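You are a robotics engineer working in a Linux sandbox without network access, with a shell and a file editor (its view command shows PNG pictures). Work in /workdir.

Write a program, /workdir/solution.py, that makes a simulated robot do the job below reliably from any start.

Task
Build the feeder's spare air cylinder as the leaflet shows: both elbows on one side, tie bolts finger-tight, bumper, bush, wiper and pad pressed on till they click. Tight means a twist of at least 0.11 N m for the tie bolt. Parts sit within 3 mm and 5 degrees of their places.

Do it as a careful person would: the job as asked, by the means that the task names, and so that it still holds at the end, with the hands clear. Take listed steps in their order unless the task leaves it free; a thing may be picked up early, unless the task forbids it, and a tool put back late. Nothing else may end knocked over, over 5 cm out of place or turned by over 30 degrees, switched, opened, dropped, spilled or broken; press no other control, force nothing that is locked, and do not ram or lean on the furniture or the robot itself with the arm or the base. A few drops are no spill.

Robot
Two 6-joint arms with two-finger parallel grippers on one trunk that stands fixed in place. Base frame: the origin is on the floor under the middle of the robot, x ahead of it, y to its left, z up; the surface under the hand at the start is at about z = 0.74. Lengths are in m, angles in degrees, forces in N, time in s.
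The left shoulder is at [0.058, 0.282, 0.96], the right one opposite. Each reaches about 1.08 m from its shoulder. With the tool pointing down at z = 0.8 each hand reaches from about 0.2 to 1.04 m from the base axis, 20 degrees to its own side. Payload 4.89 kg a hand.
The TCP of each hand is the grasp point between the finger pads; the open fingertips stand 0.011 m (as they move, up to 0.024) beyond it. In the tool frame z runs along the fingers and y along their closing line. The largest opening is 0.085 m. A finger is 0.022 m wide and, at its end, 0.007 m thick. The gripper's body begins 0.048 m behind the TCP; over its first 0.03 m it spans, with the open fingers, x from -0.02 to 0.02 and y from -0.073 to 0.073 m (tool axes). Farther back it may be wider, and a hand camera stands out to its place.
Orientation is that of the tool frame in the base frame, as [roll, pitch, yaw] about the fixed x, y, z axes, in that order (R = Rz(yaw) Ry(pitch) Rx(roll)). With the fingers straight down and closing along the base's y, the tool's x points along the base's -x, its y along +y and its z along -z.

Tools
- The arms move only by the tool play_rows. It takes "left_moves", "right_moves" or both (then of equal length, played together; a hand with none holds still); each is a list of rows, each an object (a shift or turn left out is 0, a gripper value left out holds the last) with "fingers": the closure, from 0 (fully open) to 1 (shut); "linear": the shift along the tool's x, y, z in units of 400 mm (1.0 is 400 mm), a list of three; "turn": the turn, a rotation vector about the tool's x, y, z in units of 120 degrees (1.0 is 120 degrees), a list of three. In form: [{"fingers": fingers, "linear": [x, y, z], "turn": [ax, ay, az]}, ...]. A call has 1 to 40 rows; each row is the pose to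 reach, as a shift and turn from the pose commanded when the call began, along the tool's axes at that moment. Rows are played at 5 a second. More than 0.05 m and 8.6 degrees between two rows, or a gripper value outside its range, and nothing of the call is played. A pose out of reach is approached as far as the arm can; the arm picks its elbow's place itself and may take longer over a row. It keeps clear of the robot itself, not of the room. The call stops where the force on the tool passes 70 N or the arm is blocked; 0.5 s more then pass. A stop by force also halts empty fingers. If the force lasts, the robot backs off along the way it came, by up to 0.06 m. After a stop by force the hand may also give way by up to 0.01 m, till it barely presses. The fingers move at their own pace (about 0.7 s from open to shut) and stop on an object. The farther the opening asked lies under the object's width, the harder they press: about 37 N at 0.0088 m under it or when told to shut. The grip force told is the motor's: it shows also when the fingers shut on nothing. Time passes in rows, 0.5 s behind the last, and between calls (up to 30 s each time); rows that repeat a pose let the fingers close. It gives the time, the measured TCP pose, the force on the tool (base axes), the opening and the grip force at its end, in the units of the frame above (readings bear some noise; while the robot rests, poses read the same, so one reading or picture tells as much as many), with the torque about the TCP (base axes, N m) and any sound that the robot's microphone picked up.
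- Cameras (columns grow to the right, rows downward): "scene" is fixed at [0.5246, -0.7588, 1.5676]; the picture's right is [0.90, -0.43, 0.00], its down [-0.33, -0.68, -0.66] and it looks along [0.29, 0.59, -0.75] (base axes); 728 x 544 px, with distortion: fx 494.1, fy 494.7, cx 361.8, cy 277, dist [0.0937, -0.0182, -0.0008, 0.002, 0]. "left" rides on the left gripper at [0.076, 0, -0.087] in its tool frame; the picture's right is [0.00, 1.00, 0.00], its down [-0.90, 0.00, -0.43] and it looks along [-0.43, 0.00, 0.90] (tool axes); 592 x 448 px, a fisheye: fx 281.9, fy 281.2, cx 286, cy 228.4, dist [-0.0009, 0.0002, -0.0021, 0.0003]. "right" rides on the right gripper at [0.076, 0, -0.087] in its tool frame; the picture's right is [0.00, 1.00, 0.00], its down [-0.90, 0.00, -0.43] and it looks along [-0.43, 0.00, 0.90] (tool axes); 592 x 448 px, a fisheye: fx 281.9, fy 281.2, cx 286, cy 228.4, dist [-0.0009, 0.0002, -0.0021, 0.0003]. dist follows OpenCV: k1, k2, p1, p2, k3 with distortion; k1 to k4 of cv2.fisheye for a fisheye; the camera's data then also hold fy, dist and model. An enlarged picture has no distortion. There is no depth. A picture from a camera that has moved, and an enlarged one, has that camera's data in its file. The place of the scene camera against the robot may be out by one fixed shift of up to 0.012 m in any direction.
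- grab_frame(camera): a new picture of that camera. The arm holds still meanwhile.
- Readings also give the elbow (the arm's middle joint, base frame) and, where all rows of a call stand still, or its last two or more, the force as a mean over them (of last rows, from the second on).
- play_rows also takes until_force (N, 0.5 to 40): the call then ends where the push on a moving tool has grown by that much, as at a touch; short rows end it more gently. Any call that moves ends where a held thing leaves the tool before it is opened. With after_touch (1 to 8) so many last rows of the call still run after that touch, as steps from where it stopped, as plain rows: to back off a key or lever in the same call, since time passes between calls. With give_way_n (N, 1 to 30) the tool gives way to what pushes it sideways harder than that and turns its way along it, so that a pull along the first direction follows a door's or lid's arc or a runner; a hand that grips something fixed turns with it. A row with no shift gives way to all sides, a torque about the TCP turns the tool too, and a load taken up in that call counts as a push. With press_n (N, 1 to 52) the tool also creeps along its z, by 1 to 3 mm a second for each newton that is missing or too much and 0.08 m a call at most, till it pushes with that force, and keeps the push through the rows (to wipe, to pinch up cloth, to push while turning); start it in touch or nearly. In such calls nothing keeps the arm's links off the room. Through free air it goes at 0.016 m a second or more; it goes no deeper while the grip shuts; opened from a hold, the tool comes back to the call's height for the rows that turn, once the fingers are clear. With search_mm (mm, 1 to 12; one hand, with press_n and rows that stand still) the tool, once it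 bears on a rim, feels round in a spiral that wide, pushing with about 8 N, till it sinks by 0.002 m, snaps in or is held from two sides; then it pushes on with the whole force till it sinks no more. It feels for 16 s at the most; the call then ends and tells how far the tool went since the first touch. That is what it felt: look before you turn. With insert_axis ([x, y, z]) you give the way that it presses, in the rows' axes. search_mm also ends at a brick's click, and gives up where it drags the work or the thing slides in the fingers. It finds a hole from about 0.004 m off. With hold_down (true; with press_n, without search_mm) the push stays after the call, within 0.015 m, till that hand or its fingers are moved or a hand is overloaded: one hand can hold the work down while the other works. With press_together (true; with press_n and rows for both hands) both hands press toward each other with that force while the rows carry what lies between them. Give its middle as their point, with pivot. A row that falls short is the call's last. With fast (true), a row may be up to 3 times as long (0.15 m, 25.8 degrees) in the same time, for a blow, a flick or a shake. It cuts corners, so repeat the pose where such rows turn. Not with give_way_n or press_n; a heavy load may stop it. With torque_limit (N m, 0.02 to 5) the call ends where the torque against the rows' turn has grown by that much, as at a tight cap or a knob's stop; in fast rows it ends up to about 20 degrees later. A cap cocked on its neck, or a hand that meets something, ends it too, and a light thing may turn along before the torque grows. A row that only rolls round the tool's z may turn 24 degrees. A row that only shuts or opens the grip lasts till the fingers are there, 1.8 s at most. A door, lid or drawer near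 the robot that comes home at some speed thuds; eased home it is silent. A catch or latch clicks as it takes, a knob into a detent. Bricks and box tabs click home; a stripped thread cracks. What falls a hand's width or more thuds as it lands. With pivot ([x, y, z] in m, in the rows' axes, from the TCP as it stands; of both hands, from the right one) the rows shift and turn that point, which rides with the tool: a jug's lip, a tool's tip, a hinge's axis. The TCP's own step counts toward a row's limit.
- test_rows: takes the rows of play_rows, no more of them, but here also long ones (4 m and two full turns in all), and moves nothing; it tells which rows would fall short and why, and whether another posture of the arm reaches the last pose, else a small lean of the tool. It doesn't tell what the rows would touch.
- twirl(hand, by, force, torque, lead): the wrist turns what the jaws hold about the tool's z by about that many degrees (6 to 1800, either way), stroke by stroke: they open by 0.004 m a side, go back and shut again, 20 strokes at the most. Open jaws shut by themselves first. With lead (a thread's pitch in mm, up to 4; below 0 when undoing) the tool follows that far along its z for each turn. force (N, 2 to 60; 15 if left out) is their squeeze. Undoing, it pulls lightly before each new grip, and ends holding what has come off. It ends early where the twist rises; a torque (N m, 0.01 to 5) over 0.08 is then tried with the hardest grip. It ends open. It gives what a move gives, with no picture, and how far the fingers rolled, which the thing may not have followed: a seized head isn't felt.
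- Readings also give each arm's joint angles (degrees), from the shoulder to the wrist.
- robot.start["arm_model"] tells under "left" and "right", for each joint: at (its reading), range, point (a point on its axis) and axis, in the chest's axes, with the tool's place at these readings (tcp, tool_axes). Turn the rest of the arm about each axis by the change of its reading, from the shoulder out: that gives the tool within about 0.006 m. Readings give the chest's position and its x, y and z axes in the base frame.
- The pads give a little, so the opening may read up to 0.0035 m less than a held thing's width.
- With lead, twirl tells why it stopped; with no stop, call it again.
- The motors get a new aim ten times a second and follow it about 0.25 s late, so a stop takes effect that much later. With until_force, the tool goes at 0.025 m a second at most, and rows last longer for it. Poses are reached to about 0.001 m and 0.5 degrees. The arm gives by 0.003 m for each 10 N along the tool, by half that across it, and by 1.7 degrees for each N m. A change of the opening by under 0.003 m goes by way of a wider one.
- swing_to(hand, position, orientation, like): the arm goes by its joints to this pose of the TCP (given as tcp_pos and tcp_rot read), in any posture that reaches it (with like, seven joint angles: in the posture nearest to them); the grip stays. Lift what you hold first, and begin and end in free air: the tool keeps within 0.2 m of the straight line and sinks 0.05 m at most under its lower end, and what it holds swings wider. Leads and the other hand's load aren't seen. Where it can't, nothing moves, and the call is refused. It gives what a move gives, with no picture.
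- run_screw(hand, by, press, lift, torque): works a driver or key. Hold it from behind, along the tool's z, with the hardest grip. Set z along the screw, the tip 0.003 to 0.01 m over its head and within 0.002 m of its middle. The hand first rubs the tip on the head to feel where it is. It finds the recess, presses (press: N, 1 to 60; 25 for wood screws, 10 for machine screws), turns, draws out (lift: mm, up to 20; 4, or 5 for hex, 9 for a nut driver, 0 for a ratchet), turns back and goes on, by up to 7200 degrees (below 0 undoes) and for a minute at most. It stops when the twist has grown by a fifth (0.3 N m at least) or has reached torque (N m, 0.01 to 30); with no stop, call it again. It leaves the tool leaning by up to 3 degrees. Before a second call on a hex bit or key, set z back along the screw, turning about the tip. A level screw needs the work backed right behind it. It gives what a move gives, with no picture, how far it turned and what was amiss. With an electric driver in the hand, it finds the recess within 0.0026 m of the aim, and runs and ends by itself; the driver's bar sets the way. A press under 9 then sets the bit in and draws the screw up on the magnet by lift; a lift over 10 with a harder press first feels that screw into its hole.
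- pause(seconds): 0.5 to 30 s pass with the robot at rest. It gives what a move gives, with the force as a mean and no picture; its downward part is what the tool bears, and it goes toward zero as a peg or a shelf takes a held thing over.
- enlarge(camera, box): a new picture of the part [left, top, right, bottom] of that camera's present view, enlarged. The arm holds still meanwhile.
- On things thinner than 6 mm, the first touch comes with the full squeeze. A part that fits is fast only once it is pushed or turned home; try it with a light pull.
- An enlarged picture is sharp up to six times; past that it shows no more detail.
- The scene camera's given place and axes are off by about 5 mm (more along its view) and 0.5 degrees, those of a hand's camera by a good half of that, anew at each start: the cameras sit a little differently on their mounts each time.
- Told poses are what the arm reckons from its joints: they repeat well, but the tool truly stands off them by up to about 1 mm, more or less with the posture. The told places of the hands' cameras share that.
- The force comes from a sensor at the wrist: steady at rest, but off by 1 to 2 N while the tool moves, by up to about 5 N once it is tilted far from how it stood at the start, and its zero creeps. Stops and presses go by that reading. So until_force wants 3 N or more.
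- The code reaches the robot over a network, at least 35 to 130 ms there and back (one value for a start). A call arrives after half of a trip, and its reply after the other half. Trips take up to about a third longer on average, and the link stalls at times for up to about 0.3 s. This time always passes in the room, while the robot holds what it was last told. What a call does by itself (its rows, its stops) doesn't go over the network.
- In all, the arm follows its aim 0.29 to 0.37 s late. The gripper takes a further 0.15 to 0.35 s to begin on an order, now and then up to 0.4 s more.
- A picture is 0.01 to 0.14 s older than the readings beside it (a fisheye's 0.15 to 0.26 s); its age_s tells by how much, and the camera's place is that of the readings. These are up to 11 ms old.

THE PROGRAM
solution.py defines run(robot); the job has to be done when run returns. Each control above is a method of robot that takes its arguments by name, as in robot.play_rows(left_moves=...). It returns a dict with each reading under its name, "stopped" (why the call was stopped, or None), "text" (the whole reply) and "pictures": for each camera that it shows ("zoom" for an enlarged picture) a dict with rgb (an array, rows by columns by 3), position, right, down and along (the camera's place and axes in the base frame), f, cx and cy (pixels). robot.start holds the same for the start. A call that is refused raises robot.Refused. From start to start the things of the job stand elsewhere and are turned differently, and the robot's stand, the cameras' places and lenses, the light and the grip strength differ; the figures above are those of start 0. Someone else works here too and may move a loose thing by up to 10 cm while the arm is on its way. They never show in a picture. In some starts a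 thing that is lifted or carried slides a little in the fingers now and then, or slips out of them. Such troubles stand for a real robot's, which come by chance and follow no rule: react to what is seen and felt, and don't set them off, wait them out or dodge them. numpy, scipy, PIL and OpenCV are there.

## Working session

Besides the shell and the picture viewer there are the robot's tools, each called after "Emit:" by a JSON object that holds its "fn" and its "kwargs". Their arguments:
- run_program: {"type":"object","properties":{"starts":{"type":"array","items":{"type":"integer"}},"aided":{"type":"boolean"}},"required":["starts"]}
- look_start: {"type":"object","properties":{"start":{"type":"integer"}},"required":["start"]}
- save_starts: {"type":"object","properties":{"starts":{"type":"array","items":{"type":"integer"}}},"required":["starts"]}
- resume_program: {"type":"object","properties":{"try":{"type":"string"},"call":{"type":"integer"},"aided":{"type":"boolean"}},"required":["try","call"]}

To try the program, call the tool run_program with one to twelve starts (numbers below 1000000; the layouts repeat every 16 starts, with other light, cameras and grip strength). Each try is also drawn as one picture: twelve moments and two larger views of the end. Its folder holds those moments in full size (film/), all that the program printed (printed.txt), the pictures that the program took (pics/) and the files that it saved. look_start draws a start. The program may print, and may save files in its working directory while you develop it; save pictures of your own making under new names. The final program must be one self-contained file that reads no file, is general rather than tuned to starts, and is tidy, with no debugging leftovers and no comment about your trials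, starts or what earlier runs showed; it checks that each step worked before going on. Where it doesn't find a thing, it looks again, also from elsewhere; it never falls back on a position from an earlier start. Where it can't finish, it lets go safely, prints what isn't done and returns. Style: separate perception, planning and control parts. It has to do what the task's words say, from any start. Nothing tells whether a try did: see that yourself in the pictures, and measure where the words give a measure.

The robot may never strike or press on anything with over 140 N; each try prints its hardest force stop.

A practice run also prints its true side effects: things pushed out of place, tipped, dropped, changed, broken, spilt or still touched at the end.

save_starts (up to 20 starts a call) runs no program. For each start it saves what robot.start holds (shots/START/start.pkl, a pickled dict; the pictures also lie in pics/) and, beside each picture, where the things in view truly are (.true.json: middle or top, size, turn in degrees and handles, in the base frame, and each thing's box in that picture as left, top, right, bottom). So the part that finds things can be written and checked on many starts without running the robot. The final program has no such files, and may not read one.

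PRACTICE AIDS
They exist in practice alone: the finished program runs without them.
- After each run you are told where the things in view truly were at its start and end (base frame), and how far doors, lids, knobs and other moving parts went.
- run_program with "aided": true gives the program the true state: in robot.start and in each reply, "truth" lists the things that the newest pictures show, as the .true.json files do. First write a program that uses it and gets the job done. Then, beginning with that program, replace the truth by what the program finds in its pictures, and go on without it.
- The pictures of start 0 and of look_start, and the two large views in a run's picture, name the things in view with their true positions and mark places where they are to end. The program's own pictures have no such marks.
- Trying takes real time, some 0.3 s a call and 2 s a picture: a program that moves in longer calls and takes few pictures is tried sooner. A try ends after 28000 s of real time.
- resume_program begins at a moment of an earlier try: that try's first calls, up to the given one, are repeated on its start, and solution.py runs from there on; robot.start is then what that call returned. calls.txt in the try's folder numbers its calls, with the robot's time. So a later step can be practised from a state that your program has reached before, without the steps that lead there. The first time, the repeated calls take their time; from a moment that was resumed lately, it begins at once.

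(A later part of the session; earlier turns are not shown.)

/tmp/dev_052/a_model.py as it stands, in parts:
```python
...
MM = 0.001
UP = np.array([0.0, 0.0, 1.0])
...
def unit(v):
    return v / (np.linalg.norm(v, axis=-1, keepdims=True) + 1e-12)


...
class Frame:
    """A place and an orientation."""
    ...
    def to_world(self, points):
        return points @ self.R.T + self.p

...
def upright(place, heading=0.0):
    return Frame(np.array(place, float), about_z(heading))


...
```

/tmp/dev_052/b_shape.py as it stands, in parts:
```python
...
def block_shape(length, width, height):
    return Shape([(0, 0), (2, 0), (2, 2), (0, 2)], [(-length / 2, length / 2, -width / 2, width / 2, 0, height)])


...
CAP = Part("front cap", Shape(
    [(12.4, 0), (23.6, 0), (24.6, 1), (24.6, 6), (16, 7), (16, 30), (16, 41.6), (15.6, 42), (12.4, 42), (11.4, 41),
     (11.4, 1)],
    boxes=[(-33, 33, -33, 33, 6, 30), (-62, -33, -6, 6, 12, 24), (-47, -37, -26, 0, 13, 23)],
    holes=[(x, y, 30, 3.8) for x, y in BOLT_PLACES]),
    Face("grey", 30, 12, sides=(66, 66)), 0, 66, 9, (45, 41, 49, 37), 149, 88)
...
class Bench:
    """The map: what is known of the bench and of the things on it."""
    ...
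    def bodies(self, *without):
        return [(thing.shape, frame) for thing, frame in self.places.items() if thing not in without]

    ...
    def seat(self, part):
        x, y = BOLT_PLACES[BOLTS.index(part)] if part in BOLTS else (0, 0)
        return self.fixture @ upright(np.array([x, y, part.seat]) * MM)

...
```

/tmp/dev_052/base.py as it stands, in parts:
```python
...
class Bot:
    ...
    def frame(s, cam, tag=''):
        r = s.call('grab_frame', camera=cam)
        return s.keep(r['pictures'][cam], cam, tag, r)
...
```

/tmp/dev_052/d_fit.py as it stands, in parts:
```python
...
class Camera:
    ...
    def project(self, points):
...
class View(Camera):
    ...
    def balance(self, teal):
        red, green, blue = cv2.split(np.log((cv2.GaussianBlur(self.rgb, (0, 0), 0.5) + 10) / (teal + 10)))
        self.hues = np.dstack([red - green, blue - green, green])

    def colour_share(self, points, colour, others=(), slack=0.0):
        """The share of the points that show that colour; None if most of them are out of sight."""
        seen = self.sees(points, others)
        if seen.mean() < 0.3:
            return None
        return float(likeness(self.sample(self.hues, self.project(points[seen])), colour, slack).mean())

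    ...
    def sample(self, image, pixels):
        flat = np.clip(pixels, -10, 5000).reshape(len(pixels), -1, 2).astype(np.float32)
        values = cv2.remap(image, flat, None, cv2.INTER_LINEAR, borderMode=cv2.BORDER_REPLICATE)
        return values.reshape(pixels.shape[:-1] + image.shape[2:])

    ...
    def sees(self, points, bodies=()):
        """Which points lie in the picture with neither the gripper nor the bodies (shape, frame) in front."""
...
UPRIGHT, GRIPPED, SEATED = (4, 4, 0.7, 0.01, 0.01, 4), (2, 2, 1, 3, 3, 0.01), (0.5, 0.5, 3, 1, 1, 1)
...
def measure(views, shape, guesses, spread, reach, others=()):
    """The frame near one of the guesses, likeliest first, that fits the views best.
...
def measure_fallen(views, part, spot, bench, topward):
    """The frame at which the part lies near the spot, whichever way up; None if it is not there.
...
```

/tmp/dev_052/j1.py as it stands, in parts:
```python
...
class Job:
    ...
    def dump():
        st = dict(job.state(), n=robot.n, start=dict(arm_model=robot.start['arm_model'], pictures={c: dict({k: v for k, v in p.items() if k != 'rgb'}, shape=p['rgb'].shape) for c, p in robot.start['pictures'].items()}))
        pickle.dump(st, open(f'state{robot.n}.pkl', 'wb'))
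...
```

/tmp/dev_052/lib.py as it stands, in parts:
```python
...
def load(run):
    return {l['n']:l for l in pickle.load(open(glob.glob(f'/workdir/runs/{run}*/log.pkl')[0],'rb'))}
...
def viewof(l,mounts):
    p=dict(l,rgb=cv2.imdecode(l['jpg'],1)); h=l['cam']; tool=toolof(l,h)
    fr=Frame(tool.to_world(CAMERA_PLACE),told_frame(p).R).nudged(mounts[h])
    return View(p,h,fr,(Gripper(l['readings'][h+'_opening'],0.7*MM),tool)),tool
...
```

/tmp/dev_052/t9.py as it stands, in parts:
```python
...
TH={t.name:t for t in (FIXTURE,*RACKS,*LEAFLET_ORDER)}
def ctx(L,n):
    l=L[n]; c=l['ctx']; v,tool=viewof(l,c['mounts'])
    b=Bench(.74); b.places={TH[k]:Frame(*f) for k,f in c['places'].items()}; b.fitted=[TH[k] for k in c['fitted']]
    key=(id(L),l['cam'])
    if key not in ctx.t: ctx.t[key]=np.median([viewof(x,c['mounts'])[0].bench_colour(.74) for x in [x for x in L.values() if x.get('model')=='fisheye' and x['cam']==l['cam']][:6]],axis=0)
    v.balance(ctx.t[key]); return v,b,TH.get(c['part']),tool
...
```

View /workdir/pics/m.png

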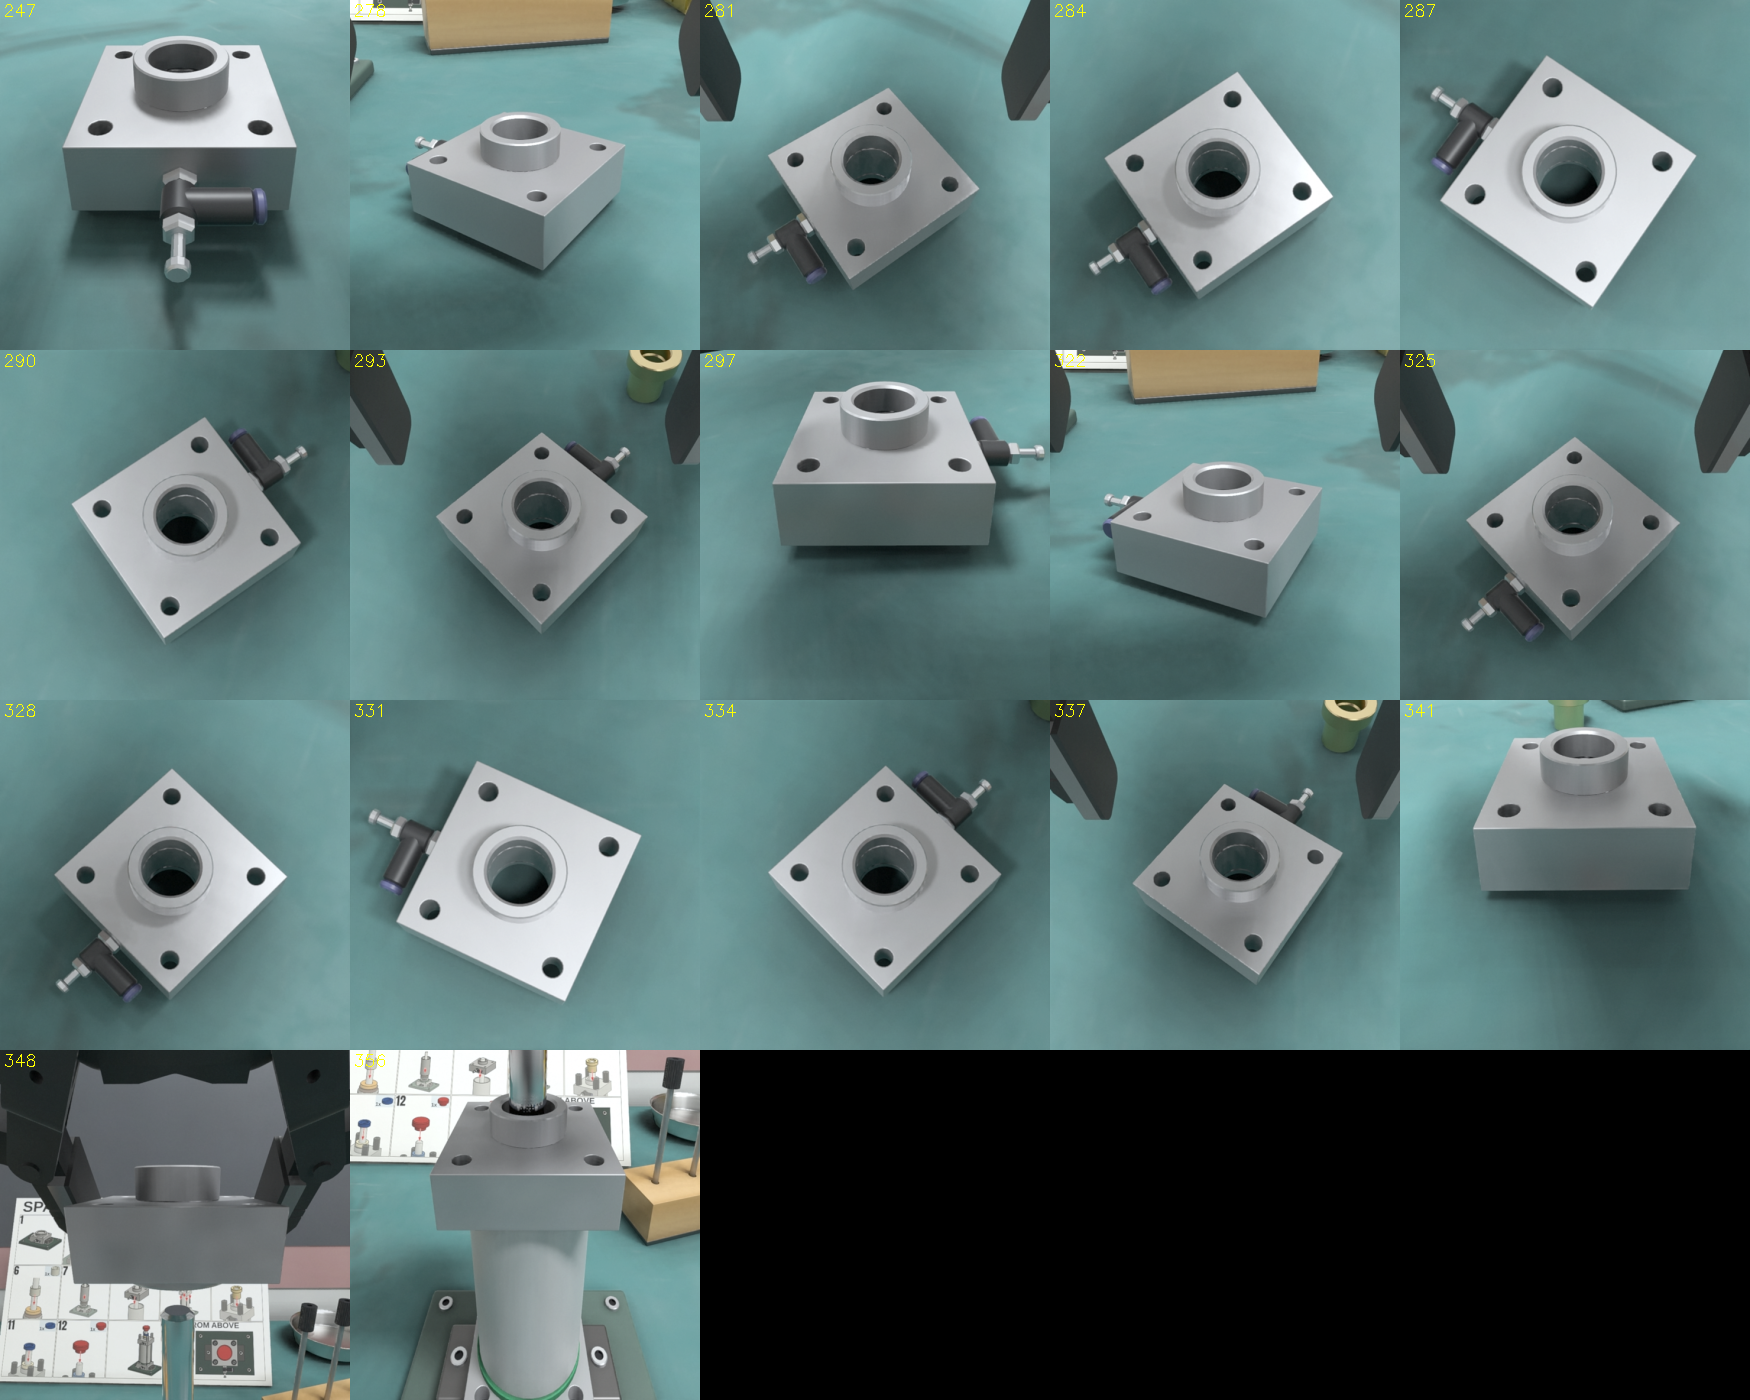

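```bash
cd /workdir; cat dev/f15.py; cat dev/fl.py; cat dev/spy.py; grep -l "EXAMINE front cap" runs/*/trace.txt; grep -h "EXAMINE front cap" runs/*/trace.txt
```

```text
__name__='x'
exec(open('/workdir/dev/f14.py').read())
for r,k,part,b,spot,V,T in exams(sys.argv[1],sys.argv[2]):
    if len(V)<3: continue
    f=measure_fallen(V,part,spot,b,UP)
    print(r,k,f and f"{f.lean:.0f} {agreement(V,part.shape,f,b.bodies(part)):.2f} err {np.linalg.norm(f.to_world(part.shape.height/2*UP)-T['centre'])*1000:.0f}",T['tilt'],flush=True)
exec(open('/workdir/dev/t9.py').read())
RUNS=sorted(r.split('/')[-1] for r in glob.glob('/workdir/runs/040_*'))
def cases(run):
    L=load(run); out=[]
    for n,l in L.items():
        c=l.get('ctx')
        if c and c['kind']=='examine':
            if not out or out[-1][1]['centre']!=c['true']['centre']: out.append((TH[c['part']],c['true'],[]))
            out[-1][2].append(n)
    ctx.t.clear()
    return L,out
def tops(L,mounts):
    ns=[n for n in L if L[n].get('model')=='fisheye']
    out=[]
    for sel in (ns[:6],ns[-6:]):
        V=[viewof(L[n],mounts)[0] for n in sel]
        teal={h:np.median([viewof(L[n],mounts)[0].bench_colour(.74) for n in ns[:6] if L[n]['cam']==h],axis=0) for h in HANDS}
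        for v in V: v.balance(teal[v.hand])
        out.append(TopView(V,.74))
    return out
def surveys(run,L,n):
    c=L[n]['ctx']; a,b=tops(L,c['mounts']); M=pickle.load(open(f'/workdir/runs/{run}/map.pkl','rb'))
    B=ctx(L,n)[1]; B.edges=M['edges']
    return Survey(a.views,B),Survey(b.views,B)
def short(part): return part.name.split()[-1 if 'bolt' not in part.name else 1]


# ---- dev logging
def _spy():
    global run
    real_run = run
    R = []
    def note(*a): R[0].note(*a)
    def wrap(cls, name, after):
        f = getattr(cls, name)
        def g(s, *a, **k):
            pre = after(s, None, None, *a) if after.__name__.startswith('pre_') else None
            r = f(s, *a, **k)
            after(s, pre if pre is not None else True, r, *a)
            return r
        setattr(cls, name, g)
    def tr(name):
        return [(t['centre'], t['foot_top_z'][0], t['tilt']) for t in R[0].last.get('truth') or [] if t['name'] in name and 'bolt' not in name]
    def snap(s, kind, arm, part=None):
        b = s.bench
        R[0].pics[-1].setdefault('ctx', dict(kind=kind, part=part and part.name, mounts={h: m.copy() for h, m in s.mounts.items()}, places={t.name: (f.p, f.R) for t, f in b.places.items()}, fitted=[p.name for p in b.fitted], hold=arm and arm.part and (arm.hold.p, arm.hold.R)))
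    def standing(s, pre, r, arm, part): snap(s, 'standing', arm, part); note(' seen', part.name, arm.hand[0], tool_angles(arm.tool.R).round(), rel(r.frame, s.bench.places[part]), round(r.support, 2), *tr(part.name))
    def in_hand(s, pre, r, arm): snap(s, 'in_hand', arm, arm.part); note(' hand', tool_angles(arm.tool.R).round(), rel(r[0].frame, arm.held), round(r[0].support, 2), round(r[0].detail, 2))
    def at_seat(s, pre, r, arm, part): snap(s, 'at_seat', arm, part); note(' placed', rel(r.frame, s.bench.seat(part)), round(r.support, 2), 'clicks', arm.ears.balance, *tr(part.name))
    def hole(s, pre, r, arm, view): note(' hole', r * 1000)
    def calib(s, pre, r, hand, views): note('calib', hand, len(views), s.mounts[hand] * 1000, r.frame.p * 1000, round(r.frame.heading, 2), round(r.support, 2))
    def missing(s, pre, r, view):
        snap(s, 'missing', None)
        if r: note(' GONE', [(t.name, [view.colour_share(s.bench.places[t].to_world(t.face.points()), c, s.bench.bodies(t)) for c in (t.face.colour, 'teal')]) for t in r])
    def peck(s, pre, r, seat, offset, a, b): note('  peck', offset[:2] * 1000, rel(s.held, seat), s.reading('force'), s.ears.balance)
    def pre_tighten(s, pre, r, bolt, seat, grasp):
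        if pre is None: return R[0].n
        note(' tighten', bolt.name, grasp.hand[0], r, 'calls', R[0].n - pre)
    def pre_survey(s, pre, r):
        if pre is None: return dict(s.bench.places)
        b = s.bench
        note('survey', 'missing', [t.name for t in (FIXTURE, *RACKS, *LEAFLET_ORDER) if t not in b.places], 'changed', [(t.name, f.p.round(3).tolist()) for t, f in b.places.items() if pre and (t not in pre or np.linalg.norm(pre[t].p - f.p) > 0.006)])
        pickle.dump(dict(edges=b.edges, clutter=b.clutter, places={t.name: (f.p, f.R) for t, f in b.places.items()}), open('map.pkl' if s.surveys == 1 else f'map{s.surveys}.pkl', 'wb'))
    def truth(part):
        return [(t['centre'], t['tilt']) for t in R[0].last.get('truth') or [] if t['name'] in part.name and (t['tilt'] > 10 or 'bolt' not in part.name)]
    def desc(part, f): return f and f'mid={f.to_world(part.shape.height / 2 * UP).round(3).tolist()} lean={f.lean:.0f} head={f.heading:.0f}'
    def around(s, pre, r, arm, part, spot): snap(s, 'examine', None, part); R[0].pics[-1]['ctx']['spot'] = spot
    def examine(s, pre, r, part, spot, *a): note('EXAMINE', part.name, spot.round(3).tolist(), desc(part, s.bench.places.get(part)), *truth(part))
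    def detour(s, pre, r, part, frame): note('DETOUR', part.name, desc(part, frame), '->', r and (r[0].hand[0], r[0].yaw, r[0].tilt, round(r[0].cost, 1), desc(part, r[1])))
    for cls, name, f in ((Eyes, 'around', around), (Job, 'examine', examine), (Planner, 'detour', detour), (Eyes, 'standing', standing), (Eyes, 'in_hand', in_hand), (Eyes, 'at_seat', at_seat), (Eyes, 'bolt_hole', hole), (Eyes, 'calibrate', calib), (Eyes, 'missing', missing), (Hand, 'peck', peck), (Hand, 'tighten', pre_tighten), (Job, 'survey', pre_survey)): wrap(cls, name, f)
    def run(robot):
        import builtins
        globals()['print'] = lambda *a: (builtins.print(f'[{R[0].n}]', *a), note('PRINT', *a))
        R.append(Rec(robot)); t0 = time.time()
        try: real_run(R[0])
        except Exception: print(traceback.format_exc())
        R[0].grab_frame(camera='scene'); R[0].save(); print('calls', R[0].n, 'real', round(time.time() - t0), 'cpu', round(time.process_time()))
_spy()
runs/041_start20/trace.txt
runs/041_start27/trace.txt
runs/045_start111/trace.txt
runs/052_start124/trace.txt
runs/052_start131/trace.txt
## [377] EXAMINE front cap [0.579, -0.475, 0.761] mid=[0.58, -0.471, 0.761] lean=180 head=-49 ([0.571, -0.461, 0.761], 180)
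## [411] EXAMINE front cap [0.604, -0.26, 0.773] mid=[0.605, -0.26, 0.773] lean=90 head=128 ([0.605, -0.26, 0.787], 90)
## [277] EXAMINE front cap [0.65, -0.142, 0.765] mid=[0.652, -0.133, 0.781] lean=96 head=65 ([0.645, -0.146, 0.777], 97)
## [315] EXAMINE front cap [0.652, -0.133, 0.781] mid=[0.652, -0.133, 0.781] lean=96 head=65 ([0.645, -0.146, 0.777], 97)
## [353] EXAMINE front cap [0.652, -0.133, 0.781] mid=[0.652, -0.133, 0.781] lean=96 head=65 ([0.645, -0.146, 0.777], 97)
## [391] EXAMINE front cap [0.652, -0.133, 0.781] mid=[0.652, -0.133, 0.781] lean=96 head=65 ([0.645, -0.146, 0.777], 97)
## [276] EXAMINE front cap [0.721, -0.038, 0.761] mid=[0.722, -0.036, 0.761] lean=0 head=-69
## [347] EXAMINE front cap [0.746, -0.286, 0.761] mid=[0.747, -0.286, 0.761] lean=0 head=94
## [293] EXAMINE front cap [0.573, -0.235, 0.761] mid=[0.574, -0.235, 0.76] lean=0 head=145
## [337] EXAMINE front cap [0.576, -0.235, 0.761] mid=[0.577, -0.235, 0.76] lean=0 head=64
```

```bash
cd /workdir; cat dev/t9.py dev/f14.py; cat dev/lib.py | head -30
```

```text
exec(open('/workdir/dev/lib.py').read())
TH={t.name:t for t in (FIXTURE,*RACKS,*LEAFLET_ORDER)}
def ctx(L,n):
    l=L[n]; c=l['ctx']; v,tool=viewof(l,c['mounts'])
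    b=Bench(.74); b.places={TH[k]:Frame(*f) for k,f in c['places'].items()}; b.fitted=[TH[k] for k in c['fitted']]
    key=(id(L),l['cam'])
    if key not in ctx.t: ctx.t[key]=np.median([viewof(x,c['mounts'])[0].bench_colour(.74) for x in [x for x in L.values() if x.get('model')=='fisheye' and x['cam']==l['cam']][:6]],axis=0)
    v.balance(ctx.t[key]); return v,b,TH.get(c['part']),tool
ctx.t={}
def true_of(l,name):
    t=[t for t in l['truth'] if t['name'] in name]
    if not t: return None
    t=t[0]; c=np.array(t['centre']); c[2]=t['foot_top_z'][0]
    return upright(c,t['yaw']+90)@upright([0.0145,0,0]) if name=='front cap' else upright(c,t['yaw'])
# replay examine calls: f14.py pattern name
exec(open('/workdir/dev/t7.py').read())
def exams(pattern,name):
    for r in sorted(glob.glob(f'/workdir/runs/{pattern}')):
        L=load(r.split('/')[-1]); G={}
        first=[l for l in L.values() if l.get('model')=='fisheye'][:6]
        for n,l in L.items():
            c=l.get('ctx')
            if c and c['kind']=='examine' and name in c['part'] and 'spot' in c:
                key=next((k for k in G if n-G[k][-1]<=3 and len(G[k])<6 and (L[k]['ctx']['spot']==c['spot']).all()),n); G.setdefault(key,[]).append(n)
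        for k,ns in G.items():
            c=L[k]['ctx']; part=TH[c['part']]; b=Bench(.74); b.places={TH[a]:Frame(*f) for a,f in c['places'].items() if a!=part.name}
            T=[t for n in ns for t in L[n].get('truth') or [] if t['name'] in part.name and t['tilt']>10 and np.linalg.norm(np.array(t['centre'])-c['spot'])<.1]
            if not T: continue
            teal={h:np.median([viewof(l,c['mounts'])[0].bench_colour(.74) for l in first if l['cam']==h],axis=0) for h in HANDS}
            V=[viewof(L[n],c['mounts'])[0] for n in ns]
            for v in V: v.balance(teal[v.hand])
            yield r[-11:],k,part,b,c['spot'],V,T[0]
if __name__=='__main__':
    for r,k,part,b,spot,V,T in exams(sys.argv[1],sys.argv[2]):
        others=b.bodies(part); out=[]
        for frame in rough_fits(V,part,spot,others):
            s=f'{frame.lean:.0f}'
            for beyond in (0.015,0.02,0.06,1.0):
                frame=measure(V,part.shape.portion(beyond),[frame],FALLEN,0.002,others).frame; s+=f'>{frame.lean:.0f}'
            out.append(f"{s}:{agreement(V,part.shape,frame,others):.2f}/{np.linalg.norm(frame.to_world(part.shape.height/2*UP)-T['centre'])*1000:.0f}")
        print(r,k,len(V),*out,flush=True)
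import pickle,sys,glob,json,time
for f in 'a_model b_shape d_fit d1_top d2_eyes e_plan f_ctrl g_job rec dbg'.split(): exec(open(f'/workdir/dev/{f}.py').read())
def load(run):
    return {l['n']:l for l in pickle.load(open(glob.glob(f'/workdir/runs/{run}*/log.pkl')[0],'rb'))}
def toolof(l,h): return Frame(np.array(l['readings'][h+'_tcp_pos']),Rotation.from_euler('xyz',l['readings'][h+'_tcp_rot'],degrees=True).as_matrix())
def viewof(l,mounts):
    p=dict(l,rgb=cv2.imdecode(l['jpg'],1)); h=l['cam']; tool=toolof(l,h)
    fr=Frame(tool.to_world(CAMERA_PLACE),told_frame(p).R).nudged(mounts[h])
    return View(p,h,fr,(Gripper(l['readings'][h+'_opening'],0.7*MM),tool)),tool
Z6={h:np.zeros(6) for h in HANDS}
def truths(L):
    T={}
    for l in L.values():
        for t in l.get('truth') or []: T[(t['name'],round(t['centre'][1],2) if t['name']=='tie bolt' else 0)]=t
    out={}; k=0
    for (n,_),t in T.items():
        c=np.array(t['centre']); c[2]=t['foot_top_z'][0]
        if n=='tie bolt': k+=1; n=f'tie bolt {k}'
        out[n]=(upright(c,t['yaw']+90)@upright([0.0145,0,0]) if n=='front cap' else upright(c,t['yaw']),t)
    return out
```

```bash
cd /workdir; export OMP_NUM_THREADS=1; cat > dev/f16.py <<'EOF'
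# cache cap close-ups
exec(open('/workdir/dev/t9.py').read())
out=[]
for r in sorted(glob.glob('/workdir/runs/04[157]_*')+glob.glob('/workdir/runs/052_*')):
    run=r.split('/')[-1]
    try: L=load(run)
    except Exception: continue
    ctx.t.clear()
    for n,l in L.items():
        c=l.get('ctx')
        if c and c['part']=='front cap' and c['kind'] in ('standing','at_seat','examine'):
            v,b,part,tool=ctx(L,n)
            out.append((run,n,l,ctx.t[(id(L),l['cam'])]))
pickle.dump(out,open('/tmp/caps.pkl','wb')); print(len(out))
EOF
time python3 dev/f16.py
cat > dev/f17.py <<'EOF'
exec(open('/workdir/dev/t9.py').read())
D=pickle.load(open('/tmp/caps.pkl','rb'))
def mk(l,teal):
    c=l['ctx']; v,tool=viewof(l,c['mounts']); v.balance(teal)
    b=Bench(.74); b.places={TH[k]:Frame(*f) for k,f in c['places'].items()}; return v,b
BLOCK=block_shape(66,66,30)
PTS=np.linspace([-42,-2,18],[-42,-21,18],12)*MM
def feats(V,frame,b):
    o=[]
    for t in (0,90,180,270):
        f=frame@upright([0,0,0],t)
        s=[v.colour_share(f.to_world(PTS),'black',b.bodies(CAP)+[(BLOCK,f)]) for v in V]
        h=[v.sample(v.hues,v.project(f.to_world(PTS))).mean(0) for v,x in zip(V,s) if x is not None]
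        s=[x for x in s if x is not None]
        o.append(f"{np.mean(s):.2f}{np.mean(h,0).round(1)}" if s else '-')
    return ' '.join(o)
if __name__=='__main__':
  G={}
  for run,n,l,teal in D:
    v,b=mk(l,teal); k=l['ctx']['kind']
    if k=='at_seat': print(run,n,k,feats([v],b.seat(CAP),b))
    elif k=='examine':
        key=next((q for q in G if q[0]==run and n-G[q][-1][0]<=3 and len(G[q])<6),(run,n)); G.setdefault(key,[]).append((n,v,b,l))
  for key,g in G.items():
    V=[x[1] for x in g]; b=g[0][2]; c=g[0][3]['ctx']
    if 'spot' not in c: continue
    f=measure_fallen(V,CAP,c['spot'],b,UP)
    print(key,len(V),f and (round(f.lean),round(f.heading),feats(V,f,b)))
EOF
time python3 dev/f17.py
```

```text
158
041_start16 331 at_seat 0.92[ 0.3  0.1 -0.6] 0.00[-0.1  0.  -0.3] - 0.39[ 0.3 -0.  -0.2]
041_start17 293 at_seat 0.92[ 0.3  0.1 -0.6] 0.00[0.3 0.  0.2] - 0.10[ 0.1 -0.  -0.3]
041_start18 344 at_seat 0.92[ 0.3  0.1 -0.9] 0.67[ 0.3 -0.  -0.5] - 0.08[ 0.   0.  -0.4]
041_start19 315 at_seat 0.92[ 0.3  0.1 -0.7] 0.38[ 0.2 -0.  -0.3] - 0.15[ 0.1 -0.  -0.2]
041_start20 445 at_seat 0.92[ 0.3  0.1 -0.7] 0.78[ 0.2 -0.  -0.7] - 0.08[ 0.  -0.  -0.3]
041_start21 238 at_seat 0.99[ 0.3  0.1 -0.8] 0.42[ 0.3 -0.  -0.3] - 0.06[0.3 0.  0. ]
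041_start22 292 at_seat 0.72[ 0.3  0.1 -0.5] 0.16[ 0.3 -0.   0.1] - 0.08[ 0.1  0.  -0.2]
041_start23 294 at_seat 0.37[ 0.3  0.1 -0.4] 0.95[ 0.3 -0.  -0.7] - 0.08[ 0.1  0.  -0.2]
041_start24 392 at_seat 0.69[ 0.3  0.1 -0.5] 0.00[0.3 0.  0.3] - 0.08[ 0.1  0.  -0.3]
041_start26 334 at_seat 0.88[ 0.3  0.1 -0.5] 0.45[ 0.1  0.  -0.5] - 0.33[ 0.2 -0.  -0.2]
045_start100 243 at_seat 0.92[ 0.3  0.1 -0.8] 0.91[ 0.3 -0.  -0.8] - 0.15[ 0.1  0.  -0.4]
045_start101 245 at_seat 0.44[ 0.3  0.1 -0.4] 0.53[ 0.3 -0.  -0.4] - 0.01[ 0.2  0.  -0. ]
045_start102 243 at_seat 0.83[ 0.3  0.1 -0.6] 0.46[ 0.3 -0.1 -0.4] - 0.08[-0.   0.  -0.4]
045_start103 246 at_seat 0.35[ 0.3  0.  -0.4] 0.80[ 0.3 -0.  -0.6] - 0.07[ 0.1  0.  -0.1]
045_start104 247 at_seat 0.92[ 0.3  0.1 -0.9] 0.00[ 0.3 -0.   0.2] - 0.00[-0.   0.  -0.4]
045_start105 241 at_seat 0.92[ 0.3  0.1 -0.7] 0.00[-0.   0.  -0.5] - 0.50[ 0.3 -0.  -0.4]
045_start106 242 at_seat 0.92[ 0.3  0.1 -0.7] 0.51[ 0.1  0.  -0.6] - 0.42[ 0.2 -0.  -0.4]
045_start107 267 at_seat 0.92[ 0.3  0.1 -0.7] 0.00[0.3 0.  0.4] - 0.00[ 0.2 -0.   0.1]
045_start108 283 at_seat 0.91[ 0.3  0.1 -0.6] 0.25[ 0.7 -0.  -0.7] - 0.08[ 0.2 -0.  -0.1]
045_start109 296 at_seat 0.89[ 0.3  0.1 -0.8] 0.00[-0.1  0.1 -0.3] - 0.00[0.3 0.  0.3]
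045_start110 269 at_seat 0.92[ 0.3  0.1 -0.7] 0.00[ 0.3 -0.   0.3] - 0.00[ 0.3 -0.   0.2]
045_start111 365 at_seat 0.92[ 0.3  0.1 -0.9] 0.50[ 0.3 -0.  -0.4] - 0.18[ 0.2  0.  -0.2]
047_start112 244 at_seat 0.92[ 0.3  0.1 -0.7] 0.00[-0.   0.  -0.3] - 0.38[ 0.3 -0.  -0.2]
047_start113 243 at_seat 0.92[ 0.3  0.1 -0.8] 0.00[ 0.3 -0.   0.2] - 0.08[ 0.1 -0.  -0.3]
047_start114 244 at_seat 0.77[ 0.3  0.1 -0.5] 0.57[ 0.4 -0.  -0.5] - 0.08[ 0.1  0.  -0.1]
047_start115 362 at_seat 0.92[ 0.3  0.1 -0.7] 0.88[ 0.2 -0.  -0.7] - 0.27[ 0.2 -0.  -0.3]
047_start116 246 at_seat 0.61[ 0.3  0.1 -0.5] 0.95[ 0.2 -0.  -0.6] - 0.08[ 0.  -0.  -0.1]
047_start117 247 at_seat 0.99[ 0.3  0.  -0.7] 0.33[ 0.3 -0.  -0.3] - 0.03[0.2 0.  0. ]
047_start118 242 at_seat 0.64[ 0.3  0.1 -0.5] 0.71[ 0.2 -0.  -0.4] - 0.08[ 0.2  0.  -0.1]
047_start119 263 at_seat 0.92[ 0.3  0.1 -0.7] 0.95[ 0.3 -0.  -0.9] - 0.17[ 0.2 -0.  -0.2]
047_start120 321 at_seat 0.92[ 0.3  0.1 -0.9] 0.49[ 0.3 -0.  -0.3] - 0.00[ 0.2  0.  -0.1]
047_start121 242 at_seat 0.69[ 0.3  0.1 -0.5] 0.00[-0.   0.  -0.4] - 0.40[ 0.2 -0.  -0.4]
047_start123 246 at_seat 0.91[ 0.3  0.1 -0.8] 0.00[ 0.3 -0.   0.4] - 0.08[ 0.2  0.  -0.1]
052_start124 366 at_seat 0.65[ 0.3  0.1 -0.5] 0.42[ 0.5 -0.  -0.6] - 0.13[ 0.2 -0.  -0.2]
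052_start125 244 at_seat 0.39[ 0.3  0.1 -0.4] 0.00[ 0.1  0.  -0.1] - 0.00[0.3 0.  0.3]
052_start126 262 at_seat 0.92[ 0.3  0.1 -1. ] 0.00[ 0.3 -0.   0.2] - 0.08[ 0.2 -0.  -0.1]
052_start127 238 at_seat 0.92[ 0.3  0.1 -0.9] 0.69[ 0.2 -0.  -0.5] - 0.08[ 0.  -0.  -0.2]
052_start128 244 at_seat 0.46[ 0.3  0.  -0.5] 0.00[-0.   0.  -0.2] - 0.58[ 0.3 -0.  -0.3]
052_start129 279 at_seat 0.37[ 0.3  0.1 -0.4] 0.00[ 0.3 -0.   0.3] - 0.08[ 0.2 -0.  -0. ]
052_start130 244 at_seat 0.92[ 0.3  0.1 -0.9] 0.42[ 0.4 -0.  -0.6] - 0.12[ 0.1  0.  -0.3]
052_start131 356 at_seat 0.94[ 0.2  0.  -0.4] 0.08[0.3 0.  0.3] - 0.17[ 0.1 -0.  -0.2]
052_start132 269 at_seat 0.92[ 0.3  0.1 -0.7] 0.83[ 0.3 -0.  -0.5] - 0.08[ 0.   0.  -0.3]
052_start133 247 at_seat 0.92[ 0.3  0.1 -0.8] 0.34[ 0.3 -0.  -0.3] - 0.08[ 0.2  0.  -0.1]
052_start134 241 at_seat 0.65[ 0.3  0.1 -0.5] 0.00[ 0.3 -0.   0.2] - 0.08[ 0.1 -0.  -0.3]
052_start135 336 at_seat 0.65[ 0.3  0.1 -0.5] 0.97[ 0.3 -0.  -0.7] - 0.08[ 0.2 -0.  -0.1]
('041_start20', 362) 6 (180, -49, '0.93[ 0.3  0.  -1. ] 0.00[-0.  -0.  -0.9] 0.00[ 0.   0.  -0.4] 0.17[ 0.   0.  -0.5]')
('041_start20', 396) 6 (90, 128, '0.84[ 0.3  0.  -1.1] 0.08[ 0.1 -0.  -0.8] - 0.00[-0.   0.  -0.4]')
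('041_start27', 262) 6 (96, 65, '0.98[ 0.3  0.  -1.3] - 0.83[ 0.1 -0.  -0.9] 0.00[0.3 0.  0.1]')
('041_start27', 300) 6 (96, 65, '0.85[ 0.3  0.  -1. ] - 0.73[ 0.1 -0.  -0.8] 0.00[ 0.3 -0.   0.1]')
('041_start27', 338) 6 (96, 65, '0.94[ 0.3  0.  -1. ] - 0.73[ 0.1 -0.  -0.7] 0.00[ 0.3 -0.   0.1]')
('041_start27', 376) 6 (96, 65, '0.93[ 0.3  0.  -1. ] - 0.69[ 0.1 -0.  -0.8] 0.00[ 0.3 -0.   0. ]')
('045_start111', 261) 6 (0, -69, '0.85[ 0.3  0.1 -0.9] 0.17[ 0.1  0.  -0.5] 0.00[ 0.   0.  -0.7] 0.00[-0.   0.  -1.2]')
('052_start124', 332) 6 (0, 94, '0.89[ 0.3  0.1 -1.2] 0.00[-0.   0.  -0.9] 0.00[ 0.   0.  -0.8] 0.17[ 0.1  0.  -0.5]')
('052_start131', 278) 6 (0, 145, '0.00[ 0.   0.  -0.6] 0.87[ 0.3  0.  -1.1] 0.09[ 0.   0.  -0.6] 0.00[ 0.   0.  -0.5]')
('052_start131', 322) 6 (0, 64, '0.00[ 0.   0.  -0.5] 0.00[ 0.   0.  -0.6] 0.88[ 0.3  0.  -1.1] 0.17[ 0.1  0.  -0.6]')
real	0m16.874s
user	0m12.852s
sys	0m1.957s

real	8m31.213s
user	8m24.688s
sys	0m4.597s
```

```bash
cd /workdir; export OMP_NUM_THREADS=1; cat > dev/f18.py <<'EOF'
__name__='x'
exec(open('/workdir/dev/f17.py').read())
import os
def groups():
    G={}; S=[]
    for run,n,l,teal in D:
        v,b=mk(l,teal); k=l['ctx']['kind']
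        if k=='examine':
            key=next((q for q in G if q[0]==run and q[2]==k and n-G[q][-1][0]<=3 and len(G[q])<6),(run,n,k)); G.setdefault(key,[]).append((n,v,b,l))
        else: G[run,n,k]=[(n,v,b,l)]
    return G
G=groups()
if not os.path.exists('/tmp/capframes.pkl'):
    from multiprocessing import Pool
    def one(key):
        g=G[key]; V=[x[1] for x in g]; b=g[0][2]; c=g[0][3]['ctx']
        if key[2]=='examine': f=measure_fallen(V,CAP,c['spot'],b,UP)
        elif key[2]=='at_seat': f=measure(V,CAP.shape,[b.seat(CAP)],SEATED,0.002,b.bodies(CAP)).frame
        else: f=measure(V,CAP.shape,[b.places[CAP]],UPRIGHT,0.01,b.bodies(CAP)).frame
        return f and (f.p,f.R)
    import __main__; __main__.one=one; one.__module__='__main__'
    with Pool(2) as p: pickle.dump(dict(zip(G,p.map(one,list(G),1))),open('/tmp/capframes.pkl','wb'))
FR={k:Frame(*f) for k,f in pickle.load(open('/tmp/capframes.pkl','rb')).items() if f}
EOF
cat > dev/f19.py <<'EOF'
exec(open('/workdir/dev/f18.py').read())
def stripe(v,f,a,b,half,bodies,w):
    line=f.to_world(np.linspace(a,b,8)*MM)
    if v.sees(line,bodies).mean()<0.7: return None
    across=unit(np.cross(line[-1]-line[0],v.frame.p-line[0]))
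    pts=line+np.arange(-half-4,half+5)[:,None,None]*MM*across
    p=v.sample(v.hues,v.project(pts)).mean(1)@w
    return float((p[half:half+9]-np.maximum(p[:9],p[2*half:])).max())
for key,g in G.items():
    V=[x[1] for x in g]; b=g[0][2]; o=[]
    for t in (0,90,180,270):
        f=FR[key]@upright([0,0,0],t); B=b.bodies(CAP)+[(BLOCK,f)]; r=[]
        for args in (([-62,0,18],[-51,0,18],6,B,[2,0,1]),([-42,-8,18],[-42,-22,18],8,B,[0,0,-1]),([-42,-25,15],[-42,-25,21],5,B,[0,1,0])):
            s=[x for x in (stripe(v,f,*args) for v in V) if x is not None]
            r.append(f'{np.mean(s):5.2f}' if s else '   - ')
        o.append(' '.join(r))
    print(f'{key[0][4:]:9}{key[1]:4} {key[2][:4]} {FR[key].lean:3.0f} ',' | '.join(o))
EOF
time python3 dev/f19.py
```

```text
start16   316 stan   0   1.69  0.26  0.26 | -0.06  0.07 -0.00 |    -     -     -  |  0.03 -0.06  0.00
start16   331 at_s   0   0.45  0.57  0.27 | -0.05 -0.15 -0.00 |    -     -     -  |  0.22  0.18  0.00
start17   278 stan   0   1.21  0.45  0.29 | -0.01  0.06  0.00 |    -     -     -  | -0.01 -0.04 -0.00
start17   293 at_s   0   0.20  0.51  0.26 |  0.10 -0.09  0.00 |    -     -     -  |  0.02 -0.03 -0.00
start18   329 stan   0   1.36  0.62  0.28 |  0.04  0.03  0.00 |    -     -     -  | -0.14  0.20 -0.00
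start18   344 at_s   0   0.24  0.54  0.26 |  0.47  0.39  0.00 |    -     -     -  |  0.28 -0.07  0.00
start19   300 stan   0   1.67  0.21  0.26 |  0.01  0.05 -0.00 |    -     -     -  |  0.01  0.08  0.01
start19   315 at_s   0   0.34  0.55  0.30 | -0.04  0.38 -0.00 |    -     -     -  |  0.01 -0.14  0.00
start20   329 stan   0   1.39  0.33  0.28 |  0.03 -0.08  0.00 |    -     -     -  | -0.08  0.01  0.01
start20   362 exam 180   1.15  0.61  0.18 | -0.00  0.37  0.00 |  0.01  0.18  0.00 | -0.00  0.26  0.00
start20   381 stan 180   1.02  0.39  0.27 | -0.09  0.05  0.00 |    -     -     -  |  0.04  0.00  0.00
start20   396 exam  90   0.29  0.96  0.25 |  0.01  0.17  0.01 |  0.00    -     -  |  0.01  0.09  0.00
start20   415 stan  90   0.37  0.73  0.29 |  0.01 -0.11 -0.00 | -0.15    -     -  |  0.02 -0.07  0.00
start20   430 stan   0   1.41  0.50  0.29 |  0.02 -0.00 -0.00 |    -     -     -  | -0.02 -0.03  0.00
start20   445 at_s   0   0.24  0.56  0.27 | -0.04  0.39 -0.01 |    -     -     -  |  0.13 -0.08  0.00
start21   225 stan   0   1.66  0.67  0.27 |  0.00  0.03  0.00 |    -     -     -  | -0.08  0.19  0.00
start21   238 at_s   1   0.63  0.29  0.16 |  0.09 -0.01  0.03 |    -     -     -  |  0.01 -0.00  0.00
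start22   277 stan   0   1.47  0.42  0.26 |  0.05 -0.04  0.01 |    -     -     -  | -0.04 -0.10  0.00
start22   292 at_s   0   0.33  0.57  0.26 |  0.07 -0.02  0.00 |    -     -     -  | -0.01 -0.03  0.00
start23   279 stan   0   1.42  0.44  0.25 |  0.02 -0.05  0.01 |    -     -     -  |  0.17  0.17  0.02
start23   294 at_s   0   0.32  0.64  0.28 |  0.20  0.40  0.00 |    -     -     -  |  0.06 -0.04  0.00
start24   377 stan   0   1.76  0.43  0.26 |  0.03  0.02 -0.00 |    -     -     -  | -0.03  0.07  0.00
start24   392 at_s   0   0.31  0.55  0.28 |  0.20 -0.07  0.01 |    -     -     -  |  0.01 -0.06  0.00
start26   319 stan   0   1.48  0.44  0.26 | -0.07  0.10  0.00 |    -     -     -  | -0.01 -0.08  0.00
start26   334 at_s   0   0.34  0.54  0.25 |  0.44  0.09 -0.00 |    -     -     -  | -0.00 -0.08  0.00
start27   229 stan   0   1.48  0.42  0.26 |  0.01 -0.01 -0.00 |    -     -     -  |  0.04 -0.05  0.00
start27   262 exam  96   1.14  0.79  0.05 | -0.11    -     -  |  0.12  0.28  0.01 | -0.07 -0.04 -0.01
start27   300 exam  96   1.13  0.97  0.09 | -0.13    -     -  |  0.06  0.19  0.00 | -0.01  0.11  0.00
start27   338 exam  96   1.14  0.97  0.08 | -0.15    -     -  |  0.07  0.19  0.00 | -0.01  0.11  0.00
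start27   376 exam  96   1.15  0.97  0.08 | -0.14    -     -  |  0.06  0.19  0.00 | -0.02  0.11  0.00
start100  228 stan   0   1.47  0.49  0.26 |  0.04 -0.08  0.00 |    -     -     -  | -0.09  0.02  0.01
start100  243 at_s   0   0.41  0.66  0.27 | -0.35  0.28  0.00 |    -     -     -  |  0.02 -0.10  0.00
start101  230 stan   0   1.54  0.64  0.27 |  0.02 -0.00  0.00 |    -     -     -  | -0.07  0.28  0.00
start101  245 at_s   0   0.36  0.56  0.26 |  0.07  0.29  0.00 |    -     -     -  |  0.01 -0.09  0.00
start102  228 stan   0   1.49  0.40  0.28 |  0.07 -0.01  0.00 |    -     -     -  | -0.05 -0.14  0.01
start102  243 at_s   0   0.36  0.56  0.28 |  0.01  0.16 -0.00 |    -     -     -  | -0.04 -0.01  0.00
start103  231 stan   0   1.44  0.50  0.26 |  0.01 -0.07  0.01 |    -     -     -  |  0.20  0.24  0.01
start103  246 at_s   0   0.31  0.61  0.26 |  0.12  0.35 -0.00 |    -     -     -  |  0.00 -0.05  0.00
start104  232 stan   0   1.62  0.47  0.28 |  0.03  0.06 -0.00 |    -     -     -  | -0.03 -0.04  0.00
start104  247 at_s   0   0.29  0.58  0.26 |  0.27 -0.07  0.00 |    -     -     -  |  0.12 -0.01  0.00
start105  226 stan   0   1.64  0.34  0.28 | -0.11  0.08  0.00 |    -     -     -  | -0.04  0.09 -0.00
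start105  241 at_s   0   0.38  0.66  0.25 | -0.06 -0.12  0.00 |    -     -     -  | -0.00 -0.05  0.00
start106  227 stan   0   1.45  0.48  0.26 | -0.08  0.09  0.00 |    -     -     -  | -0.01 -0.13 -0.00
start106  242 at_s   0   0.37  0.56  0.26 |  0.52  0.07 -0.01 |    -     -     -  | -0.01 -0.06  0.00
start107  252 stan   0   1.50  0.37  0.27 |  0.01 -0.01 -0.00 |    -     -     -  |  0.02 -0.07  0.00
start107  267 at_s   0   0.41  0.57  0.24 |  0.02 -0.16  0.00 |    -     -     -  | -0.04 -0.11  0.00
start108  268 stan   0   1.74  0.17  0.27 | -0.09  0.05  0.00 |    -     -     -  |  0.00 -0.17  0.00
start108  283 at_s   0   0.41  0.60  0.26 |  0.35  0.16 -0.01 |    -     -     -  |  0.02 -0.07  0.00
start109  281 stan   0   1.32  0.44  0.27 | -0.06  0.03 -0.00 |    -     -     -  |  0.06  0.22  0.00
start109  296 at_s   0   0.29  0.55  0.26 |  0.05 -0.10 -0.00 |    -     -     -  |  0.04 -0.09  0.00
start110  254 stan   0   1.39  0.59  0.28 |  0.00 -0.01 -0.00 |    -     -     -  |  0.03 -0.12  0.00
start110  269 at_s   1   0.34  0.59  0.26 | -0.04 -0.18 -0.01 |    -     -     -  | -0.01 -0.01  0.00
start111  230 stan   0   1.55  0.44  0.27 |  0.01  0.10 -0.00 |    -     -     -  |  0.10  0.80 -0.00
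start111  261 exam   0   1.25  0.56  0.26 |  0.04  0.25  0.01 | -0.02  0.11  0.01 |  0.04  0.41  0.01
start111  280 stan   0   1.54  0.48  0.26 |  0.01  0.09 -0.00 |    -     -     -  |  0.16  0.83  0.01
start111  365 at_s   0   0.41  0.49  0.27 |  0.10  0.38 -0.00 |    -     -     -  | -0.01 -0.14  0.00
start112  231 stan   0   1.58  0.33  0.26 | -0.06  0.09  0.00 |    -     -     -  |  0.05 -0.05  0.00
start112  244 at_s   0   0.30  0.55  0.26 | -0.03 -0.14 -0.00 |    -     -     -  |  0.12 -0.04  0.00
start113  228 stan   0   1.22  0.43  0.29 | -0.01  0.05  0.00 |    -     -     -  | -0.01 -0.05  0.00
start113  243 at_s   0   0.28  0.56  0.26 |  0.09 -0.08 -0.01 |    -     -     -  |  0.03 -0.05  0.00
start114  229 stan   0   1.36  0.47  0.25 |  0.05  0.02  0.00 |    -     -     -  | -0.10  0.22  0.01
start114  244 at_s   0   0.30  0.58  0.26 |  0.29  0.15  0.02 |    -     -     -  |  0.26 -0.12  0.00
start115  347 stan   0   1.80  0.34  0.29 |    -   0.04  0.00 |    -     -     -  |  0.01  0.04  0.00
start115  362 at_s   0   0.42  0.57  0.30 |  0.04  0.44 -0.03 |    -     -     -  |  0.01 -0.15 -0.00
start116  231 stan   0   1.38  0.31  0.30 |  0.04 -0.19  0.00 |    -     -     -  | -0.09  0.05  0.01
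start116  246 at_s   0   0.28  0.57  0.28 | -0.09  0.35 -0.02 |    -     -     -  |  0.10 -0.05  0.00
start117  232 stan   0   1.63  0.64  0.27 |  0.01  0.02  0.00 |    -     -     -  | -0.07  0.12 -0.00
start117  247 at_s   0   0.35  0.56  0.27 |  0.09  0.33 -0.00 |    -     -     -  |  0.00 -0.08  0.00
start118  227 stan   0   1.47  0.44  0.28 |  0.06 -0.04  0.00 |    -     -     -  | -0.01 -0.10  0.00
start118  242 at_s   0   0.42  0.61  0.25 |  0.00  0.34  0.00 |    -     -     -  |  0.03 -0.06  0.00
start119  248 stan   0   1.41  0.22  0.29 |  0.02 -0.07  0.00 |    -     -     -  |  0.19  0.08  0.00
start119  263 at_s   0   0.31  0.53  0.26 |  0.16  0.41 -0.00 |    -     -     -  |  0.00 -0.10  0.00
start120  306 stan   0   1.59  0.48  0.28 |  0.02  0.03 -0.00 |    -     -     -  | -0.04 -0.11  0.00
start120  321 at_s   0   0.31  0.56  0.28 | -0.07  0.32  0.01 |    -     -     -  |  0.05 -0.09  0.00
start121  229 stan   0   1.71  0.27  0.26 | -0.12  0.12  0.00 |    -     -     -  | -0.10  0.18 -0.00
start121  242 at_s   0   0.31  0.56  0.26 | -0.03 -0.12 -0.00 |    -     -     -  |  0.10 -0.09  0.00
start123  231 stan   0   1.44  0.39  0.27 |  0.00 -0.01 -0.00 |    -     -     -  |  0.02 -0.08  0.00
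start123  246 at_s   0   0.32  0.61  0.26 |  0.06 -0.08 -0.00 |    -     -     -  |  0.01 -0.13  0.00
start124  302 stan   0   1.71  0.16  0.25 | -0.08  0.06 -0.00 |    -     -     -  |  0.00 -0.12  0.01
start124  332 exam   0   1.16  0.71  0.24 | -0.00  0.31  0.01 |  0.01  0.23  0.01 | -0.01  0.28  0.01
start124  351 stan   0   1.67  0.15  0.27 | -0.08  0.03 -0.00 |    -     -     -  |  0.00 -0.14  0.01
start124  366 at_s   0   0.32  0.56  0.27 |  0.31  0.11 -0.01 |    -     -     -  |  0.16 -0.06  0.00
start125  229 stan   0   1.40  0.48  0.28 | -0.04  0.04 -0.00 |    -     -     -  |  0.07  0.20  0.00
start125  244 at_s   0   0.40  0.64  0.27 |  0.01 -0.06  0.00 |    -     -     -  |  0.04 -0.18 -0.00
start126  247 stan   0   1.38  0.53  0.28 |  0.01  0.01 -0.00 |    -     -     -  |  0.00 -0.05  0.01
start126  262 at_s   0   0.24  0.57  0.26 |  0.04 -0.07 -0.01 |    -     -     -  | -0.00 -0.03  0.01
start127  223 stan   0   1.58  0.42  0.27 |  0.01  0.09 -0.00 |    -     -     -  |  0.10  0.80  0.01
start127  238 at_s   0   0.28  0.63  0.28 |  0.08  0.38  0.01 |    -     -     -  |  0.17 -0.07 -0.00
start128  229 stan   0   1.59  0.28  0.26 | -0.07  0.10 -0.00 |    -     -     -  |  0.04 -0.11  0.00
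start128  244 at_s   0   0.34  0.58  0.28 |  0.07 -0.07 -0.00 |    -     -     -  |  0.09 -0.01 -0.00
start129  264 stan   0   1.34  0.49  0.30 | -0.01  0.05  0.00 |    -     -     -  | -0.01 -0.09  0.00
start129  279 at_s   0   0.32  0.60  0.27 |  0.01 -0.09 -0.01 |    -     -     -  | -0.03 -0.06  0.00
start130  229 stan   0   1.32  0.56  0.29 |  0.03 -0.04  0.00 |    -     -     -  | -0.11  0.24 -0.00
start130  244 at_s   0   0.21  0.58  0.28 |  0.30 -0.04  0.01 |    -     -     -  |  0.31 -0.12  0.00
start131  247 stan   0   1.59  0.26  0.28 | -0.01  0.04 -0.00 |    -     -     -  |  0.01  0.09  0.00
start131  278 exam   0  -0.01  0.15  0.00 |  1.18  0.55  0.15 | -0.00  0.27  0.00 | -0.00  0.12  0.00
start131  297 stan   0   0.00  1.15  0.00 |  1.08  1.02  0.08 |    -     -     -  |  0.01  0.04  0.00
start131  322 exam   0   0.01  0.12  0.00 | -0.01  0.13  0.00 |  1.24  0.58  0.20 | -0.00  0.26  0.00
start131  341 stan   0  -0.05  0.43  0.00 | -0.11  0.07 -0.00 |    -     -     -  | -0.07  0.20  0.00
start131  356 at_s   0   0.05 -0.00 -0.00 | -0.04  0.05  0.01 |    -     -     -  | -0.02 -0.07  0.00
start132  254 stan   0   1.45  0.38  0.27 |  0.03 -0.06  0.00 |    -     -     -  | -0.09  0.01  0.01
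start132  269 at_s   0   0.33  0.56  0.26 | -0.12  0.28  0.01 |    -     -     -  |  0.10 -0.06  0.00
start133  232 stan   0   1.64  0.62  0.27 |  0.00  0.01  0.00 |    -     -     -  | -0.07  0.21  0.00
start133  247 at_s   0   0.31  0.61  0.29 |  0.07  0.05  0.01 |    -     -     -  |  0.00 -0.10  0.00
start134  228 stan   0   1.40  0.51  0.26 |  0.05  0.01  0.01 |    -     -     -  | -0.06 -0.02  0.00
start134  241 at_s   0   0.24  0.62  0.28 | -0.05 -0.08 -0.00 |    -     -     -  | -0.02 -0.01  0.01
start135  321 stan   0   1.41  0.46  0.28 |  0.02 -0.08  0.00 |    -     -     -  |  0.19  0.09  0.00
start135  336 at_s   0   0.34  0.57  0.27 |  0.16  0.38 -0.01 |    -     -     -  |  0.00 -0.08  0.00
real	4m55.135s
user	9m29.723s
sys	0m3.448s
```

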